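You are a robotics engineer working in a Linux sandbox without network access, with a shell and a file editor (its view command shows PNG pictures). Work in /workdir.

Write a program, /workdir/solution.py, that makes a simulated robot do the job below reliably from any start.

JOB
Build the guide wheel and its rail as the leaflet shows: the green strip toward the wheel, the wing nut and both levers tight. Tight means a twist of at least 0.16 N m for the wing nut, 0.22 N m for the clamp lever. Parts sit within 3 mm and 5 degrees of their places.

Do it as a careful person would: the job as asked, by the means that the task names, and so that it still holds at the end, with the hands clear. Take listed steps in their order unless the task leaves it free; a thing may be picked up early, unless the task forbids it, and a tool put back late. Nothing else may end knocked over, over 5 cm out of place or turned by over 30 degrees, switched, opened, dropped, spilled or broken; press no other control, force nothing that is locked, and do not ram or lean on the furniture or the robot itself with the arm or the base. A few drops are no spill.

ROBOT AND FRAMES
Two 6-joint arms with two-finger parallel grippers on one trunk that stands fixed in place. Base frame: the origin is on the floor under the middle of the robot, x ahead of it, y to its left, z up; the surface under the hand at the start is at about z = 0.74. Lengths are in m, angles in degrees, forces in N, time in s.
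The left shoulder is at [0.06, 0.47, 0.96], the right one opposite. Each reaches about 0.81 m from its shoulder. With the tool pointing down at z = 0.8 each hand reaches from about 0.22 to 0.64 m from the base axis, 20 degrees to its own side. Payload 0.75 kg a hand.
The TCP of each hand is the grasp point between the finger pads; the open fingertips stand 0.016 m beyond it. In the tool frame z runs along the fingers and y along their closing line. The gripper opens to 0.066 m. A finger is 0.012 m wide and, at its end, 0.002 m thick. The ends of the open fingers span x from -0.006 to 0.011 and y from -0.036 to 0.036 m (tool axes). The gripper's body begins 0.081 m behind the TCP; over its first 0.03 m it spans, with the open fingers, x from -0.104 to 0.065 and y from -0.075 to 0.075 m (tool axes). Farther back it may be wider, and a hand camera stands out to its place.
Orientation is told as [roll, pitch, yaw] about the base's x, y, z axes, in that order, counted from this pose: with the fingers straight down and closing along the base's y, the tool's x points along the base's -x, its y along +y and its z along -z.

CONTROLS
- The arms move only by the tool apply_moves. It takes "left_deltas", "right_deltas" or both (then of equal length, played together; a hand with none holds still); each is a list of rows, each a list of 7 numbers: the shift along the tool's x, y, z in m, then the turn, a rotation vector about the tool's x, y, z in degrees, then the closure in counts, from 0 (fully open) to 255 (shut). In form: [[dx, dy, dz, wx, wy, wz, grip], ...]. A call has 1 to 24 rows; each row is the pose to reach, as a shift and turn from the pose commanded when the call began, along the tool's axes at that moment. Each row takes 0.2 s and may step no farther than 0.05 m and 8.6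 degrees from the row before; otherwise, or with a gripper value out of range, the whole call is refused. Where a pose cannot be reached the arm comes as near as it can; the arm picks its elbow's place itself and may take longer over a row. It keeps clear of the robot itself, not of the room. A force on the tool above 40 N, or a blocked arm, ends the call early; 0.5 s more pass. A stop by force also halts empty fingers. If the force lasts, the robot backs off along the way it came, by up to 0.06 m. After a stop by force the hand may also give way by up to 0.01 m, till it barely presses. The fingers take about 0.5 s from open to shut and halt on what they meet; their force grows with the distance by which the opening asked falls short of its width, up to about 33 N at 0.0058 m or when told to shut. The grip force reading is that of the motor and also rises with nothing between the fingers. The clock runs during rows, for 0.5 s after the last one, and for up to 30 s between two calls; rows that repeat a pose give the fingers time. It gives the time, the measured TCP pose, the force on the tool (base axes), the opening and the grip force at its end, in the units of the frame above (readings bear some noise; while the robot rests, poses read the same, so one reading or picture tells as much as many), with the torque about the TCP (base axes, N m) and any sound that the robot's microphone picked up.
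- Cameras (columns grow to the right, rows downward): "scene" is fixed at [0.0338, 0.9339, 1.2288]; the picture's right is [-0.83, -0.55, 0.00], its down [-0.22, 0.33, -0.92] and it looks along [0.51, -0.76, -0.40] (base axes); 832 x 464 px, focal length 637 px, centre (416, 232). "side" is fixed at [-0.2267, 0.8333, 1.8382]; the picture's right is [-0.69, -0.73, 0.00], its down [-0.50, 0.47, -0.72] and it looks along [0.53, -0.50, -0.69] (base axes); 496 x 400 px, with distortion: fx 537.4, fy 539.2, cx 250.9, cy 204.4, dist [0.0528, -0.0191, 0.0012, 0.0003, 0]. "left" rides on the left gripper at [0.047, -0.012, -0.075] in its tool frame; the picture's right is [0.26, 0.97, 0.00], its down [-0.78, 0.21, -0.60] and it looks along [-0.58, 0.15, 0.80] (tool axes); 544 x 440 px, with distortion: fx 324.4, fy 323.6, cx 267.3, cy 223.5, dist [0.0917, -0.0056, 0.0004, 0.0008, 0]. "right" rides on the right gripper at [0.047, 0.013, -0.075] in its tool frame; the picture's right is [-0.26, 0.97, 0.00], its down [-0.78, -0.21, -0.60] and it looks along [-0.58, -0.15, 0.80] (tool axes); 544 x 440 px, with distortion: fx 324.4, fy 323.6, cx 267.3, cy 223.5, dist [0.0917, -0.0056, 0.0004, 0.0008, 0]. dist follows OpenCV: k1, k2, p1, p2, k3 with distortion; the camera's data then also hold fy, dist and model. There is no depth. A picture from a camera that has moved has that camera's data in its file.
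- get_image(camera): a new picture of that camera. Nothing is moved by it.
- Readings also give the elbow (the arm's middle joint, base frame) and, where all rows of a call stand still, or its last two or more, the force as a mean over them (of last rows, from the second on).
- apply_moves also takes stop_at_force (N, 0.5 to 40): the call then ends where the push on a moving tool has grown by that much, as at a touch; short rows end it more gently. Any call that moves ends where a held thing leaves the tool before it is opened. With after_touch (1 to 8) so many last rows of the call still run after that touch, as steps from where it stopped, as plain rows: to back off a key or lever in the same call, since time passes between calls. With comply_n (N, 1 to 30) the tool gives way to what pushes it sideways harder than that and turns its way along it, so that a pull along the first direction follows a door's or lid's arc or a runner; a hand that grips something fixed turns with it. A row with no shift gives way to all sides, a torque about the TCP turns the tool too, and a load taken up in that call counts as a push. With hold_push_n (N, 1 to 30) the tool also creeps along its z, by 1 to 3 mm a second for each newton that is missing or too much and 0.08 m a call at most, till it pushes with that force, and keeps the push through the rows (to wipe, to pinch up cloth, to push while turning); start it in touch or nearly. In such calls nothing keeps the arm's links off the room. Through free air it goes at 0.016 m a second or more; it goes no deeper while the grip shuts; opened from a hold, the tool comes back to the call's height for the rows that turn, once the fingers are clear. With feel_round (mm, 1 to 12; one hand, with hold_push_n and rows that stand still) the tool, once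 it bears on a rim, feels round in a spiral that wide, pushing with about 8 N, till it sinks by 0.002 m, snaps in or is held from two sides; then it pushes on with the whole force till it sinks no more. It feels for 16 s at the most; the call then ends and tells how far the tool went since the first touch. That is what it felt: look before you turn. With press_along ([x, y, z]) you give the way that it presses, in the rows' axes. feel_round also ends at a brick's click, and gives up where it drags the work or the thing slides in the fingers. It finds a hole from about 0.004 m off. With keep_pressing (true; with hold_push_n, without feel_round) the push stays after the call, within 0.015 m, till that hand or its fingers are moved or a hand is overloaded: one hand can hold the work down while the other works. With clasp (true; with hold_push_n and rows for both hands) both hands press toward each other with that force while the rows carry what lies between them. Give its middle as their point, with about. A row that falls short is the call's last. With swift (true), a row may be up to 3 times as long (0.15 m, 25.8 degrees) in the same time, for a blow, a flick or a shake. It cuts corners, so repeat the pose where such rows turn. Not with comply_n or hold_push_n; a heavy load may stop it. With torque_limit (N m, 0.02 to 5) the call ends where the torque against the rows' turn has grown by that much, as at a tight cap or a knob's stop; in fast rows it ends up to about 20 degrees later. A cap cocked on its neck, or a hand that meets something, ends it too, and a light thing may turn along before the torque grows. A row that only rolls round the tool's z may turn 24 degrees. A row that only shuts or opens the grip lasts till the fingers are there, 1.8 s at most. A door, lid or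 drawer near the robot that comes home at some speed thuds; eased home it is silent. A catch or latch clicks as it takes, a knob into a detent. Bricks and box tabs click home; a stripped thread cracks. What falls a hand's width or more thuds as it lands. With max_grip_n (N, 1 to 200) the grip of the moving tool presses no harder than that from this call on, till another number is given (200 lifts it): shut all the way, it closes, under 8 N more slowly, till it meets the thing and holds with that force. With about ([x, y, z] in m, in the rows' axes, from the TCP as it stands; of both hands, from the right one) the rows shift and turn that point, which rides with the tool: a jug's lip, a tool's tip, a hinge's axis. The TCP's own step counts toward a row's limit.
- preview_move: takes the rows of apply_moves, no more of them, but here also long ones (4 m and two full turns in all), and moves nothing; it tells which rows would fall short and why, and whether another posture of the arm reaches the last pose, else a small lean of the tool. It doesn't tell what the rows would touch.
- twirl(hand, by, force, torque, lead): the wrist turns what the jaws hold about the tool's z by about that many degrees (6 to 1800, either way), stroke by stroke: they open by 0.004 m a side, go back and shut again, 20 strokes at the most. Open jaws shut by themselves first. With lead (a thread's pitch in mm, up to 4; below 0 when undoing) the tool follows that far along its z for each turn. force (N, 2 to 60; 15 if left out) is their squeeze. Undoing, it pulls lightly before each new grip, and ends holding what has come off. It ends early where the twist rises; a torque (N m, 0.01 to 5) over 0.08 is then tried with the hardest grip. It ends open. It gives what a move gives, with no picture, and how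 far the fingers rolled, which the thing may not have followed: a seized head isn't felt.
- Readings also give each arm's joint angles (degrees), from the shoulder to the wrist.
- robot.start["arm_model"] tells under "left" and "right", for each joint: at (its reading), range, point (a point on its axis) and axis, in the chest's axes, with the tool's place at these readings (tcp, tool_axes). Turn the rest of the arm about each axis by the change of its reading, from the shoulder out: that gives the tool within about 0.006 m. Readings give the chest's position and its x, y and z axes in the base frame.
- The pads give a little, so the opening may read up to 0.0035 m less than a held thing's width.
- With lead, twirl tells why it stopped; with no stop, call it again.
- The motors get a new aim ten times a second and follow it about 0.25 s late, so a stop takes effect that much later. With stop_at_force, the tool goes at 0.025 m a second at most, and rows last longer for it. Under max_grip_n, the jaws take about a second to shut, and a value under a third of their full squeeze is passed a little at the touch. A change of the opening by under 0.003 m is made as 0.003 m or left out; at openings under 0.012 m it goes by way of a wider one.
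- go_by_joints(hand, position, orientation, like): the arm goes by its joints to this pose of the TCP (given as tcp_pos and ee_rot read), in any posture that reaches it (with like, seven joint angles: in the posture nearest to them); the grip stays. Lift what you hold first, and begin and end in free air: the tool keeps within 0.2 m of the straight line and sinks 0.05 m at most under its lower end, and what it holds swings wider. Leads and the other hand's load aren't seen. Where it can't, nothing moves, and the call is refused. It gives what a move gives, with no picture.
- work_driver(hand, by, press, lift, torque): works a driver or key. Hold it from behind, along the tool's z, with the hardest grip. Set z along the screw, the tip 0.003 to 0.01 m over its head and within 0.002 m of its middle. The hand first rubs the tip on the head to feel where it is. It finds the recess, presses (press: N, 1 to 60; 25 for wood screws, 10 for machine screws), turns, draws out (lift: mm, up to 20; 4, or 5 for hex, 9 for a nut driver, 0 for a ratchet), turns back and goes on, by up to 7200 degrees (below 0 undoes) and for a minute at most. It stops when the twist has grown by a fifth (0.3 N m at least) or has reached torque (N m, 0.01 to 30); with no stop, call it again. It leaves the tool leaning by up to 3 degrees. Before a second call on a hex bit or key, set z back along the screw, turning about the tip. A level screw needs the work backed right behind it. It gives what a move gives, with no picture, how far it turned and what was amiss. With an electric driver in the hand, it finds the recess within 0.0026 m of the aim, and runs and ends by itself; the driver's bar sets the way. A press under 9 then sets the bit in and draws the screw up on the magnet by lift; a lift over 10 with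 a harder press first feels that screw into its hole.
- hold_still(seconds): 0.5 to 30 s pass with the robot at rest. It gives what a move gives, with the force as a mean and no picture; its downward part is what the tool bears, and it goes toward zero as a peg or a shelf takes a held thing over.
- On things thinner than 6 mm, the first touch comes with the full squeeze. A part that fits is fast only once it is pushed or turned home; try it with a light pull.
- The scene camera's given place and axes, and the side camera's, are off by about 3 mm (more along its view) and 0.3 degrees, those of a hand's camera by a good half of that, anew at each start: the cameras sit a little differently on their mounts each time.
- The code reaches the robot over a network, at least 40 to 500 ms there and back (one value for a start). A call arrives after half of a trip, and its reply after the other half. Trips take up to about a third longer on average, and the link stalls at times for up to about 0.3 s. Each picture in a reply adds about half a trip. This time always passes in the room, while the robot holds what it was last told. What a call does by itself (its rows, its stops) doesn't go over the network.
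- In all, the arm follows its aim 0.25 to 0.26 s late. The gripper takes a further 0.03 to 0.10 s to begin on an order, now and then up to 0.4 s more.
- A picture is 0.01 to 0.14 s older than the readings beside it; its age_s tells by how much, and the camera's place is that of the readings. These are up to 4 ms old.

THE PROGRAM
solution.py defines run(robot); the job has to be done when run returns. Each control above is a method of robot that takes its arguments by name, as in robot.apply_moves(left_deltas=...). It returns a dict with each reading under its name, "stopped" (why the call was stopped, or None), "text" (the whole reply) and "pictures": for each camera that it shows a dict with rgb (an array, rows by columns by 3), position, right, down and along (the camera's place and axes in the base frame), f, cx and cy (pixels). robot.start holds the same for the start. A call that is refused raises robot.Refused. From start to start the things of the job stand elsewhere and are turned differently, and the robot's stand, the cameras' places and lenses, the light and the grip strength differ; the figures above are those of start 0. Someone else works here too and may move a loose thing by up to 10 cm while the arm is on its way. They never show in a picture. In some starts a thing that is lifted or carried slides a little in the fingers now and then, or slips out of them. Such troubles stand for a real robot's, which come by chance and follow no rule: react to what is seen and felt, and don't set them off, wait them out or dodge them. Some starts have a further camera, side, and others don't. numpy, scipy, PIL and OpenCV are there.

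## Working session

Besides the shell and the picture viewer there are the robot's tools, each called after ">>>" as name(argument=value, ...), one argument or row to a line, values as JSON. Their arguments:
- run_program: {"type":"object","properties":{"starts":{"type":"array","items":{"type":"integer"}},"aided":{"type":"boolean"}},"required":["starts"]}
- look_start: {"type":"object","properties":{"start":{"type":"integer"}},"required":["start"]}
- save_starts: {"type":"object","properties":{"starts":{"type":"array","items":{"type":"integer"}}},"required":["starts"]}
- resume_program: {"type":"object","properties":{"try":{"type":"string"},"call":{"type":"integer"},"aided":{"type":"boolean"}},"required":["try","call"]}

Start 0 reads:
clock: 0.0
left_tcp_pos: [0.4188, 0.2987, 1.0317]
left_ee_rot: [0.5, 0.6, 0.0]
left_force: [0.6, -0.2, 0.0]
left_torque: [0.02, 0.01, 0.01]
left_grip_width: 0.066
left_finger_force: 0.0
left_joint angles: [25.6, 8.0, 0.0, 85.3, -0.1, 87.5, 25.6]
left_elbow: [0.151, 0.4261, 1.2491]
right_tcp_pos: [0.3471, -0.0601, 1.0302]
right_ee_rot: [-0.8, 0.6, 0.3]
right_force: [0.1, 0.3, 0.2]
right_torque: [0.01, -0.02, 0.01]
right_grip_width: 0.066
right_finger_force: 0.0
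right_joint angles: [55.0, 31.4, 0.0, 49.9, 0.0, 99.7, 54.7]
right_elbow: [0.1789, -0.3, 1.1849]
chest position: [0.0, 0.0, 0.9599]
chest axes: [[1.0, 0.0004, 0.0], [-0.0004, 1.0, 0.0], [0.0, 0.0, 1.0]]
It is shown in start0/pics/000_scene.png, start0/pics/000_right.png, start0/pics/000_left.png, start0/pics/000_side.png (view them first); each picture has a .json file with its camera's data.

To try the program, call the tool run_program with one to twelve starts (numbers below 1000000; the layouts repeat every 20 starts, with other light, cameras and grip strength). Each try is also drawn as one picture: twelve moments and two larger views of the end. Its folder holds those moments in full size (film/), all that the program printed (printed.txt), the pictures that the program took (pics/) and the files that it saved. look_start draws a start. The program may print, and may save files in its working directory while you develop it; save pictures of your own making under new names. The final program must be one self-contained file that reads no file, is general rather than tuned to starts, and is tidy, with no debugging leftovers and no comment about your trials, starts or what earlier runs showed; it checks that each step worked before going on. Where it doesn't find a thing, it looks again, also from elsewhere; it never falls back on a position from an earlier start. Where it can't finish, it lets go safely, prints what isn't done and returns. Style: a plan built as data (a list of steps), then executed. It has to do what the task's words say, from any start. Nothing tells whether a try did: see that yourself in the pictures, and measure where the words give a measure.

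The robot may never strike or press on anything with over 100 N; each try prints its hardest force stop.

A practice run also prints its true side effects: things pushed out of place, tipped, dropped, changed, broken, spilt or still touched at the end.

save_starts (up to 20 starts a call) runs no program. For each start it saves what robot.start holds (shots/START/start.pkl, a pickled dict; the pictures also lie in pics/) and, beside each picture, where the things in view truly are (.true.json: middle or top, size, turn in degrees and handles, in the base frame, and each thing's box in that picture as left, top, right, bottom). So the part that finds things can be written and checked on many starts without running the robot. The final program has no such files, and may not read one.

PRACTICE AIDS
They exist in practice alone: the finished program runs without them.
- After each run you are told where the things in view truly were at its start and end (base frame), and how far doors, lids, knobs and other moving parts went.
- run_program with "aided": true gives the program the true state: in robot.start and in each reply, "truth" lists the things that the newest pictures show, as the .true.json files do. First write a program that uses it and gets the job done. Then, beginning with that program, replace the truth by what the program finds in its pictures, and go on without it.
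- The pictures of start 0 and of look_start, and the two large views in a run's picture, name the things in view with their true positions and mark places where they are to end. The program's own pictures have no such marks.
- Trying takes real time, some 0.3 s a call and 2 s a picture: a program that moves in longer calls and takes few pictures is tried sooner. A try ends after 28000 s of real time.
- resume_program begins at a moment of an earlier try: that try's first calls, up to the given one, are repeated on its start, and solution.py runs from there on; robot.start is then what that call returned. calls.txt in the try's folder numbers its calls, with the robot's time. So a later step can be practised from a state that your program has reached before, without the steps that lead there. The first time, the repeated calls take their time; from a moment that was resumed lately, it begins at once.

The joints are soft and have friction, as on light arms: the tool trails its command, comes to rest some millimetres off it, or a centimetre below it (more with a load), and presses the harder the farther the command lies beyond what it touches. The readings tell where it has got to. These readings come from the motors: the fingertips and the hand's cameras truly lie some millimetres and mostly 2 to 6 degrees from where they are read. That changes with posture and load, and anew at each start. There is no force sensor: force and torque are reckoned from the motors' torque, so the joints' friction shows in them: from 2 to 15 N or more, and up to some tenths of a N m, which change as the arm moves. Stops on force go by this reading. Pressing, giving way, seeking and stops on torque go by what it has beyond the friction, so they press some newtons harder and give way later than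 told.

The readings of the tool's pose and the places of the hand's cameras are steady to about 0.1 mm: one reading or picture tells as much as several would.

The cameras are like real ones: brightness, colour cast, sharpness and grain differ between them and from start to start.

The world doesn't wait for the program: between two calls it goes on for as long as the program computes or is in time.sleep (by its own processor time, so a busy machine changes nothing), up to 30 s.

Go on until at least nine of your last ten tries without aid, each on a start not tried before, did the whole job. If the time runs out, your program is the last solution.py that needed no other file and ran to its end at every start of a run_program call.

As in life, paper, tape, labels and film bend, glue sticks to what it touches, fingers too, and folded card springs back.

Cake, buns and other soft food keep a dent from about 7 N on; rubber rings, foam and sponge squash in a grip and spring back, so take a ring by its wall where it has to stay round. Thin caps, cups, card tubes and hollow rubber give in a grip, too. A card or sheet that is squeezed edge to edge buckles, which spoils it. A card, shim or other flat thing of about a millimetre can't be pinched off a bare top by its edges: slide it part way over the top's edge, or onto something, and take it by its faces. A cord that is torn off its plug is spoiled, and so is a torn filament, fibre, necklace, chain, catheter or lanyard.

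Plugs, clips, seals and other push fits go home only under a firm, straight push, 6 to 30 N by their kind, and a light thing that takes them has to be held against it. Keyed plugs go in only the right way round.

```bash
cd /workdir; ls -laR . | head -50; cat start0/pics/*.json; nproc; free -g; python3 -V; pip list 2>/dev/null
```

```text
.:
total 16
drwxr-xr-x  4 agent agent 4096 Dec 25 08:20 .
drwxr-xr-x 22 root  root  4096 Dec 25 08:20 ..
drwxr-xr-x  2 agent agent 4096 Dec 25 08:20 pics
drwxr-xr-x  3 agent agent 4096 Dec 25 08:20 start0

./pics:
total 8
drwxr-xr-x 2 agent agent 4096 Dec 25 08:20 .
drwxr-xr-x 4 agent agent 4096 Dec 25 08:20 ..

./start0:
total 12
drwxr-xr-x 3 agent agent 4096 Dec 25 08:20 .
drwxr-xr-x 4 agent agent 4096 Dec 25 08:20 ..
drwxr-xr-x 2 agent agent 4096 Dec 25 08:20 pics

./start0/pics:
total 1524
drwxr-xr-x 2 agent agent   4096 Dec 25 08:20 .
drwxr-xr-x 3 agent agent   4096 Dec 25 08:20 ..
-rw-r--r-- 1 agent agent    275 Jan  1  1970 000_left.json
-rw-r--r-- 1 agent agent 302617 Jan  1  1970 000_left.png
-rw-r--r-- 1 agent agent    278 Jan  1  1970 000_right.json
-rw-r--r-- 1 agent agent 292798 Jan  1  1970 000_right.png
-rw-r--r-- 1 agent agent    196 Jan  1  1970 000_scene.json
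-rw-r--r-- 1 agent agent 627005 Jan  1  1970 000_scene.png
-rw-r--r-- 1 agent agent    277 Jan  1  1970 000_side.json
-rw-r--r-- 1 agent agent 307110 Jan  1  1970 000_side.png
{"position": [0.3727, 0.286, 1.1073], "right": [-0.2551, 0.9668, 0.0118], "down": [0.7821, 0.1992, 0.5905], "along": [0.5686, 0.1599, -0.8069], "f": 324.4, "cx": 267.3, "cy": 223.5, "fy": 323.6, "dist": [0.0917, -0.0056, 0.0004, 0.0008, 0], "model": "radial", "age_s": 0.046}{"position": [0.3005, -0.046, 1.1062], "right": [0.2528, 0.9674, -0.0151], "down": [0.7818, -0.1951, 0.5922], "along": [0.5699, -0.1615, -0.8057], "f": 324.4, "cx": 267.3, "cy": 223.5, "fy": 323.6, "dist": [0.0917, -0.0056, 0.0004, 0.0008, 0], "model": "radial", "age_s": 0.025}{"position": [0.0338, 0.9339, 1.2288], "right": [-0.8322, -0.5544, 0.0], "down": [-0.2198, 0.3299, -0.918], "along": [0.509, -0.764, -0.3965], "f": 637.4, "cx": 416.0, "cy": 232.0, "age_s": 0.047}{"position": [-0.2267, 0.8333, 1.8382], "right": [-0.687, -0.7267, 0.0], "down": [-0.5008, 0.4735, -0.7245], "along": [0.5265, -0.4977, -0.6892], "f": 537.4, "cx": 250.9, "cy": 204.4, "fy": 539.2, "dist": [0.0528, -0.0191, 0.0012, 0.0003, 0], "model": "radial", "age_s": 0.051}2
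               total        used        free      shared  buff/cache   available
Mem:               3           0           3           0           0           3
Swap:              0           0           0
Python 3.13.15
```

View /workdir/start0/pics/000_scene.png

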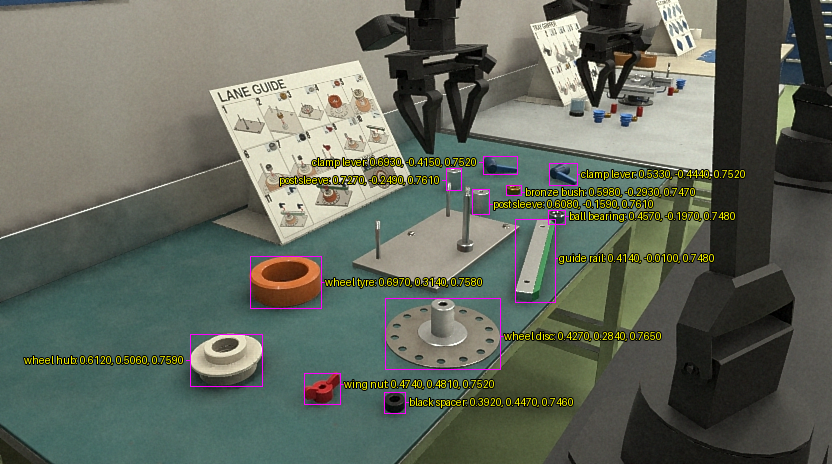

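View /workdir/start0/pics/000_right.png

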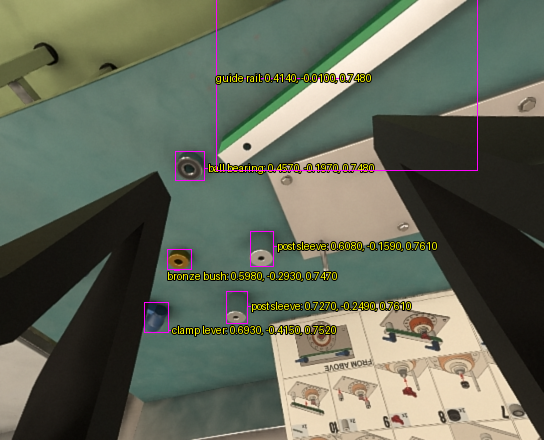

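View /workdir/start0/pics/000_left.png

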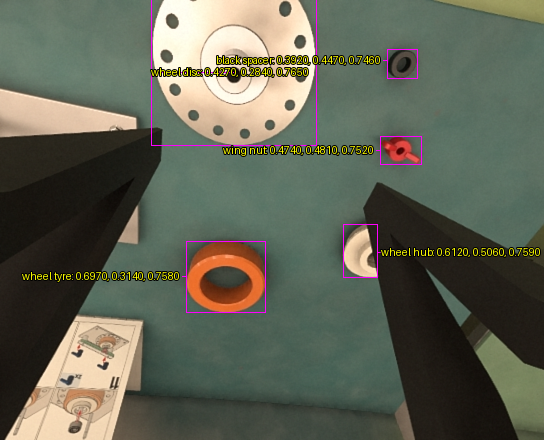

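View /workdir/start0/pics/000_side.png

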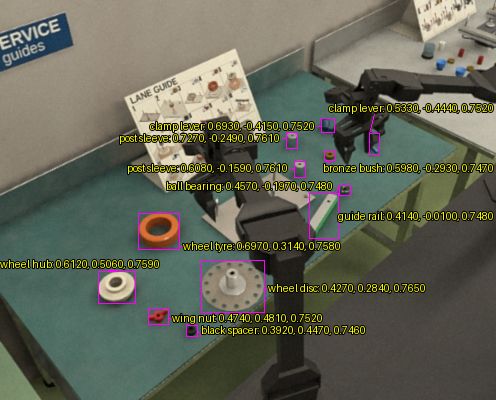

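>>> save_starts(
  starts=[0,1,2,3,4,5,6,7,8,9,10,11,12,13,14,15,16,17,18,19],
)

```text
shots/0: start.pkl, pics/000_scene.true.json, pics/000_right.true.json, pics/000_left.true.json, pics/000_side.true.json
shots/1: start.pkl, pics/000_scene.true.json, pics/000_right.true.json, pics/000_left.true.json, pics/000_side.true.json
shots/2: start.pkl, pics/000_scene.true.json, pics/000_right.true.json, pics/000_left.true.json, pics/000_side.true.json
shots/3: start.pkl, pics/000_scene.true.json, pics/000_right.true.json, pics/000_left.true.json, pics/000_side.true.json
shots/4: start.pkl, pics/000_scene.true.json, pics/000_right.true.json, pics/000_left.true.json, pics/000_side.true.json
shots/5: start.pkl, pics/000_scene.true.json, pics/000_right.true.json, pics/000_left.true.json, pics/000_side.true.json
shots/6: start.pkl, pics/000_scene.true.json, pics/000_right.true.json, pics/000_left.true.json, pics/000_side.true.json
shots/7: start.pkl, pics/000_scene.true.json, pics/000_right.true.json, pics/000_left.true.json, pics/000_side.true.json
shots/8: start.pkl, pics/000_scene.true.json, pics/000_right.true.json, pics/000_left.true.json, pics/000_side.true.json
shots/9: start.pkl, pics/000_scene.true.json, pics/000_right.true.json, pics/000_left.true.json, pics/000_side.true.json
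shots/10: start.pkl, pics/000_scene.true.json, pics/000_right.true.json, pics/000_left.true.json, pics/000_side.true.json
shots/11: start.pkl, pics/000_scene.true.json, pics/000_right.true.json, pics/000_left.true.json, pics/000_side.true.json
shots/12: start.pkl, pics/000_scene.true.json, pics/000_right.true.json, pics/000_left.true.json, pics/000_side.true.json
shots/13: start.pkl, pics/000_scene.true.json, pics/000_right.true.json, pics/000_left.true.json, pics/000_side.true.json
shots/14: start.pkl, pics/000_scene.true.json, pics/000_right.true.json, pics/000_left.true.json, pics/000_side.true.json
shots/15: start.pkl, pics/000_scene.true.json, pics/000_right.true.json, pics/000_left.true.json, pics/000_side.true.json
shots/16: start.pkl, pics/000_scene.true.json, pics/000_right.true.json, pics/000_left.true.json, pics/000_side.true.json
shots/17: start.pkl, pics/000_scene.true.json, pics/000_right.true.json, pics/000_left.true.json, pics/000_side.true.json
shots/18: start.pkl, pics/000_scene.true.json, pics/000_right.true.json, pics/000_left.true.json, pics/000_side.true.json
shots/19: start.pkl, pics/000_scene.true.json, pics/000_right.true.json, pics/000_left.true.json, pics/000_side.true.json
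```

```bash
cd /workdir; ls -R | head -60; python3 -c "
import numpy, scipy, cv2, PIL
print(numpy.__version__, scipy.__version__, cv2.__version__, PIL.__version__)
"; python3 -c "help('modules')" 2>/dev/null | head -100; which gcc g++ cc clang
```

```text
.:
pics
shots
start0

./pics:

./shots:
0
1
10
11
12
13
14
15
16
17
18
19
2
3
4
5
6
7
8
9

./shots/0:
pics
start.pkl

./shots/0/pics:
000_left.json
000_left.png
000_left.true.json
000_right.json
000_right.png
000_right.true.json
000_scene.json
000_scene.png
000_scene.true.json
000_side.json
000_side.png
000_side.true.json

./shots/1:
pics
start.pkl

./shots/1/pics:
000_left.json
000_left.png
000_left.true.json
000_right.json
000_right.png
000_right.true.json
000_scene.json
000_scene.png
2.3.5 1.16.1 4.12.0 12.3.0

Please wait a moment while I gather a list of all available modules...

OpenGL              _stat               fcntl               readline
PIL                 _statistics         filecmp             reprlib
__future__          _string             fileinput           resource
__hello__           _strptime           fnmatch             rlcompleter
__phello__          _struct             fractions           robot_link
_abc                _suggestions        fsspec              runpy
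_aix_support        _symtable           ftplib              sched
_android_support    _sysconfig          functools           scipy
_apple_support      _sysconfigdata__linux_x86_64-linux-gnu gc                  secrets
_ast                _testbuffer         genericpath         select
_asyncio            _testcapi           getopt              selectors
_bisect             _testclinic         getpass             shelve
_blake2             _testclinic_limited gettext             shlex
_bz2                _testexternalinspection glfw                shutil
_codecs             _testimportmultiple glob                signal
_codecs_cn          _testinternalcapi   graphlib            site
_codecs_hk          _testlimitedcapi    grp                 smtplib
_codecs_iso2022     _testmultiphase     gzip                socket
_codecs_jp          _testsinglephase    hashlib             socketserver
_codecs_kr          _thread             heapq               sqlite3
_codecs_tw          _threading_local    hmac                sre_compile
_collections        _tokenize           html                sre_constants
_collections_abc    _tracemalloc        http                sre_parse
_colorize           _typing             idlelib             ssl
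_compat_pickle      _uuid               imaplib             stat
_compression        _warnings           importlib           statistics
_contextvars        _weakref            importlib_resources string
_csv                _weakrefset         inspect             stringprep
_ctypes             _xxtestfuzz         io                  struct
_ctypes_test        _zoneinfo           ipaddress           subprocess
_curses             abc                 itertools           symtable
_curses_panel       absl                json                sys
_datetime           antigravity         keyword             sysconfig
_dbm                argparse            linecache           syslog
_decimal            array               locale              tabnanny
_elementtree        ast                 logging             tarfile
_functools          asyncio             lzma                tempfile
_gdbm               atexit              mailbox             termios
_hashlib            base64              marshal             test
_heapq              bdb                 math                textwrap
_imp                binascii            mimetypes           this
_interpchannels     bisect              mmap                threading
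_interpqueues       builtins            modulefinder        time
_interpreters       bz2                 mujoco              timeit
_io                 cProfile            multiprocessing     tkinter
_ios_support        calendar            netrc               token
_json               cmath               ntpath              tokenize
_locale             cmd                 nturl2path          tomllib
_lsprof             code                numbers             trace
_lzma               codecs              numpy               traceback
_markupbase         codeop              opcode              tracemalloc
_md5                collections         operator            tty
_multibytecodec     colorsys            optparse            turtle
_multiprocessing    compileall          os                  turtledemo
_opcode             concurrent          pathlib             types
_opcode_metadata    configparser        pdb                 typing
_operator           contextlib          pickle              typing_extensions
_osx_support        contextvars         pickletools         unicodedata
_pickle             copy                pkgutil             unittest
_posixshmem         copyreg             platform            urllib
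_posixsubprocess    csv                 plistlib            uuid
_py_abc             ctypes              poplib              venv
_pydatetime         curses              posix               warnings
_pydecimal          cv2                 posixpath           wave
_pyio               dataclasses         pprint              weakref
_pylong             datetime            profile             webbrowser
_pyrepl             dbm                 pstats              wsgiref
_queue              decimal             pty                 xml
_random             difflib             pwd                 xmlrpc
_sha1               dis                 py_compile          xxlimited
_sha2               doctest             pyclbr              xxlimited_35
_sha3               email               pydoc               xxsubtype
_signal             encodings           pydoc_data          zipapp
_sitebuiltins       ensurepip           pyexpat             zipfile
_socket             enum                queue               zipimport
_sqlite3            errno               quopri              zipp
_sre                etils               random              zlib
_ssl                faulthandler        re                  zoneinfo

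Enter any module name to get more help.  Or, type "modules spam" to search
for modules whose name or summary contain the string "spam".
which: no gcc in (/usr/local/sbin:/usr/local/bin:/usr/sbin:/usr/bin:/sbin:/bin)
which: no g++ in (/usr/local/sbin:/usr/local/bin:/usr/sbin:/usr/bin:/sbin:/bin)
which: no cc in (/usr/local/sbin:/usr/local/bin:/usr/sbin:/usr/bin:/sbin:/bin)
which: no clang in (/usr/local/sbin:/usr/local/bin:/usr/sbin:/usr/bin:/sbin:/bin)
```

```bash
cd /workdir; cat shots/0/pics/000_scene.true.json; echo; python3 -c "
import pickle
s=pickle.load(open('shots/0/start.pkl','rb'))
for k,v in s.items():
    if k=='pictures':
        for c,p in v.items(): print(c,{a:(b if a!='rgb' else b.shape) for a,b in p.items()})
    else: print(k,':',v)
"
```

```text
{"time_s": 0.0, "things": [{"name": "bronze bush", "centre": [0.598, -0.293, 0.747], "size": [0.032, 0.032, 0.014], "yaw": 45.0, "tilt": 0, "foot_top_z": [0.74, 0.754], "box": [506, 185, 521, 195]}, {"name": "wheel disc", "centre": [0.427, 0.284, 0.765], "size": [0.16, 0.16, 0.05], "yaw": -8.0, "tilt": 0, "foot_top_z": [0.74, 0.79], "box": [385, 298, 500, 369]}, {"name": "wheel tyre", "centre": [0.697, 0.314, 0.758], "size": [0.108, 0.108, 0.036], "yaw": 126.0, "tilt": 0, "foot_top_z": [0.74, 0.776], "box": [250, 256, 321, 308]}, {"name": "wheel hub", "centre": [0.612, 0.506, 0.759], "size": [0.088, 0.088, 0.038], "yaw": -145.0, "tilt": 0, "foot_top_z": [0.74, 0.778], "box": [190, 334, 262, 386]}, {"name": "ball bearing", "centre": [0.457, -0.197, 0.748], "size": [0.032, 0.032, 0.016], "yaw": 131.0, "tilt": 0, "foot_top_z": [0.74, 0.756], "box": [548, 210, 565, 224]}, {"name": "black spacer", "centre": [0.392, 0.447, 0.746], "size": [0.024, 0.024, 0.012], "yaw": 92.0, "tilt": 0, "foot_top_z": [0.74, 0.752], "box":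 [384, 392, 405, 413]}, {"name": "guide rail", "centre": [0.414, -0.01, 0.748], "size": [0.3, 0.035, 0.016], "yaw": -72.0, "tilt": 0, "foot_top_z": [0.74, 0.756], "box": [515, 219, 555, 302]}, {"name": "post sleeve", "centre": [0.727, -0.249, 0.761], "size": [0.033, 0.033, 0.042], "yaw": 106.0, "tilt": 0, "foot_top_z": [0.74, 0.782], "box": [446, 168, 461, 190]}, {"name": "post sleeve", "centre": [0.608, -0.159, 0.761], "size": [0.033, 0.033, 0.042], "yaw": -164.0, "tilt": 0, "foot_top_z": [0.74, 0.782], "box": [472, 189, 489, 214]}, {"name": "wing nut", "centre": [0.474, 0.481, 0.752], "size": [0.048, 0.024, 0.025], "yaw": 76.0, "tilt": 0, "foot_top_z": [0.74, 0.765], "box": [304, 373, 340, 404]}, {"name": "clamp lever", "centre": [0.533, -0.444, 0.752], "size": [0.078, 0.032, 0.043], "yaw": 165.0, "tilt": 95, "foot_top_z": [0.73, 0.775], "box": [549, 163, 577, 185]}, {"name": "clamp lever", "centre": [0.693, -0.415, 0.752], "size": [0.078, 0.032, 0.043], "yaw": -139.0, "tilt": 95, "foot_top_z": [0.73, 0.775], "box": [483, 156, 517, 174]}]}
stopped : None
text : clock: 0.0
left_tcp_pos: [0.4188, 0.2987, 1.0317]
left_ee_rot: [0.5, 0.6, 0.0]
left_force: [0.6, -0.2, 0.0]
left_torque: [0.02, 0.01, 0.01]
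left_grip_width: 0.066
left_finger_force: 0.0
left_joint angles: [25.6, 8.0, 0.0, 85.3, -0.1, 87.5, 25.6]
left_elbow: [0.151, 0.4261, 1.2491]
right_tcp_pos: [0.3471, -0.0601, 1.0302]
right_ee_rot: [-0.8, 0.6, 0.3]
right_force: [0.1, 0.3, 0.2]
right_torque: [0.01, -0.02, 0.01]
right_grip_width: 0.066
right_finger_force: 0.0
right_joint angles: [55.0, 31.4, 0.0, 49.9, 0.0, 99.7, 54.7]
right_elbow: [0.1789, -0.3, 1.1849]
chest position: [0.0, 0.0, 0.9599]
chest axes: [[1.0, 0.0004, 0.0], [-0.0004, 1.0, 0.0], [0.0, 0.0, 1.0]]
clock : 0.0
left_tcp_pos : [0.4188, 0.2987, 1.0317]
left_ee_rot : [0.5, 0.6, 0.0]
left_force : [0.6, -0.2, 0.0]
left_torque : [0.02, 0.01, 0.01]
left_grip_width : 0.066
left_finger_force : 0.0
left_joint angles : [25.6, 8.0, 0.0, 85.3, -0.1, 87.5, 25.6]
left_elbow : [0.151, 0.4261, 1.2491]
right_tcp_pos : [0.3471, -0.0601, 1.0302]
right_ee_rot : [-0.8, 0.6, 0.3]
right_force : [0.1, 0.3, 0.2]
right_torque : [0.01, -0.02, 0.01]
right_grip_width : 0.066
right_finger_force : 0.0
right_joint angles : [55.0, 31.4, 0.0, 49.9, 0.0, 99.7, 54.7]
right_elbow : [0.1789, -0.3, 1.1849]
chest position : [0.0, 0.0, 0.9599]
chest axes : [[1.0, 0.0004, 0.0], [-0.0004, 1.0, 0.0], [0.0, 0.0, 1.0]]
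scene {'position': array([0.0338, 0.9339, 1.2288]), 'right': array([-0.8322, -0.5544,  0.    ]), 'down': array([-0.2198,  0.3299, -0.918 ]), 'along': array([ 0.509 , -0.764 , -0.3965]), 'f': 637.4, 'cx': 416.0, 'cy': 232.0, 'age_s': 0.047, 'rgb': (464, 832, 3)}
right {'position': array([ 0.3005, -0.046 ,  1.1062]), 'right': array([ 0.2528,  0.9674, -0.0151]), 'down': array([ 0.7818, -0.1951,  0.5922]), 'along': array([ 0.5699, -0.1615, -0.8057]), 'f': 324.4, 'cx': 267.3, 'cy': 223.5, 'fy': 323.6, 'dist': array([ 0.0917, -0.0056,  0.0004,  0.0008,  0.    ]), 'model': 'radial', 'age_s': 0.025, 'rgb': (440, 544, 3)}
left {'position': array([0.3727, 0.286 , 1.1073]), 'right': array([-0.2551,  0.9668,  0.0118]), 'down': array([0.7821, 0.1992, 0.5905]), 'along': array([ 0.5686,  0.1599, -0.8069]), 'f': 324.4, 'cx': 267.3, 'cy': 223.5, 'fy': 323.6, 'dist': array([ 0.0917, -0.0056,  0.0004,  0.0008,  0.    ]), 'model': 'radial', 'age_s': 0.046, 'rgb': (440, 544, 3)}
side {'position': array([-0.2267,  0.8333,  1.8382]), 'right': array([-0.687 , -0.7267,  0.    ]), 'down': array([-0.5008,  0.4735, -0.7245]), 'along': array([ 0.5265, -0.4977, -0.6892]), 'f': 537.4, 'cx': 250.9, 'cy': 204.4, 'fy': 539.2, 'dist': array([ 0.0528, -0.0191,  0.0012,  0.0003,  0.    ]), 'model': 'radial', 'age_s': 0.051, 'rgb': (400, 496, 3)}
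arm_model : {'left': {'at': [25.6, 8.03, 0.0, 85.26, -0.13, 87.49, 25.56], 'range': [[-175.0, 175.0], [-104.0, 70.0], [0.0, 0.0], [2.0, 178.0], [-175.0, 175.0], [-105.0, 126.0], [-175.0, 175.0]], 'point': [[0.06, 0.47, -0.0481], [0.06, 0.47, 0.0], [0.06, 0.47, 0.0], [0.151, 0.4264, 0.2887], [0.331, 0.3401, 0.2772], [0.4211, 0.297, 0.2715], [0.4199, 0.2978, 0.1668]], 'axis': [[0.0, 0.0, -1.0], [0.4321, 0.9018, 0.0], [0.0, 0.0, 0.0], [0.4321, 0.9018, 0.0], [-0.9004, 0.4313, 0.0575], [0.4322, 0.9018, 0.0022], [0.0115, -0.008, 0.9999]], 'slides': [False, False, False, False, False, False, False], 'tcp': [0.4189, 0.2986, 0.0718], 'tool_axes': [[-0.9999, 0.0, 0.0107], [0.0, 1.0, 0.008], [-0.0107, 0.008, -0.9999]]}, 'right': {'at': [54.97, 31.45, 0.0, 49.9, 0.02, 99.68, 54.7], 'range': [[-175.0, 175.0], [-104.0, 70.0], [0.0, 0.0], [2.0, 178.0], [-175.0, 175.0], [-105.0, 126.0], [-175.0, 175.0]], 'point': [[0.06, -0.47, -0.048], [0.06, -0.47, 0.0], [0.06, -0.47, 0.0], [0.179, -0.3002, 0.2249], [0.2925, -0.1383, 0.255], [0.3492, -0.0574, 0.27], [0.3481, -0.0589, 0.1653]], 'axis': [[0.0, 0.0, 1.0], [-0.8189, 0.574, 0.0], [0.0, 0.0, 0.0], [-0.8189, 0.574, 0.0], [0.5674, 0.8096, 0.1504], [-0.8189, 0.5739, 0.0003], [-0.0105, -0.0145, -0.9998]], 'slides': [False, False, False, False, False, False, False], 'tcp': [0.3472, -0.0602, 0.0703], 'tool_axes': [[-0.9999, -0.004, 0.0098], [-0.0041, 0.9999, -0.0144], [-0.0097, -0.0145, -0.9998]]}}
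```

```bash
cd /workdir; mkdir -p dev out; python3 -c "
import cv2, numpy as np
for j in range(0,20,6):
    ims=[cv2.imread(f'shots/{i}/pics/000_scene.png') for i in range(j,min(j+6,20))]
    print([i.shape for i in ims])
    while len(ims)<6: ims.append(ims[0]*0)
    cv2.imwrite(f'out/sc{j}.png',np.vstack([np.hstack(ims[k:k+2]) for k in (0,2,4)]))
"
```

```text
[(464, 832, 3), (464, 832, 3), (464, 832, 3), (464, 832, 3), (464, 832, 3), (464, 832, 3)]
[(464, 832, 3), (464, 832, 3), (464, 832, 3), (464, 832, 3), (464, 832, 3), (464, 832, 3)]
[(464, 832, 3), (464, 832, 3), (464, 832, 3), (464, 832, 3), (464, 832, 3), (464, 832, 3)]
[(464, 832, 3), (464, 832, 3)]
```

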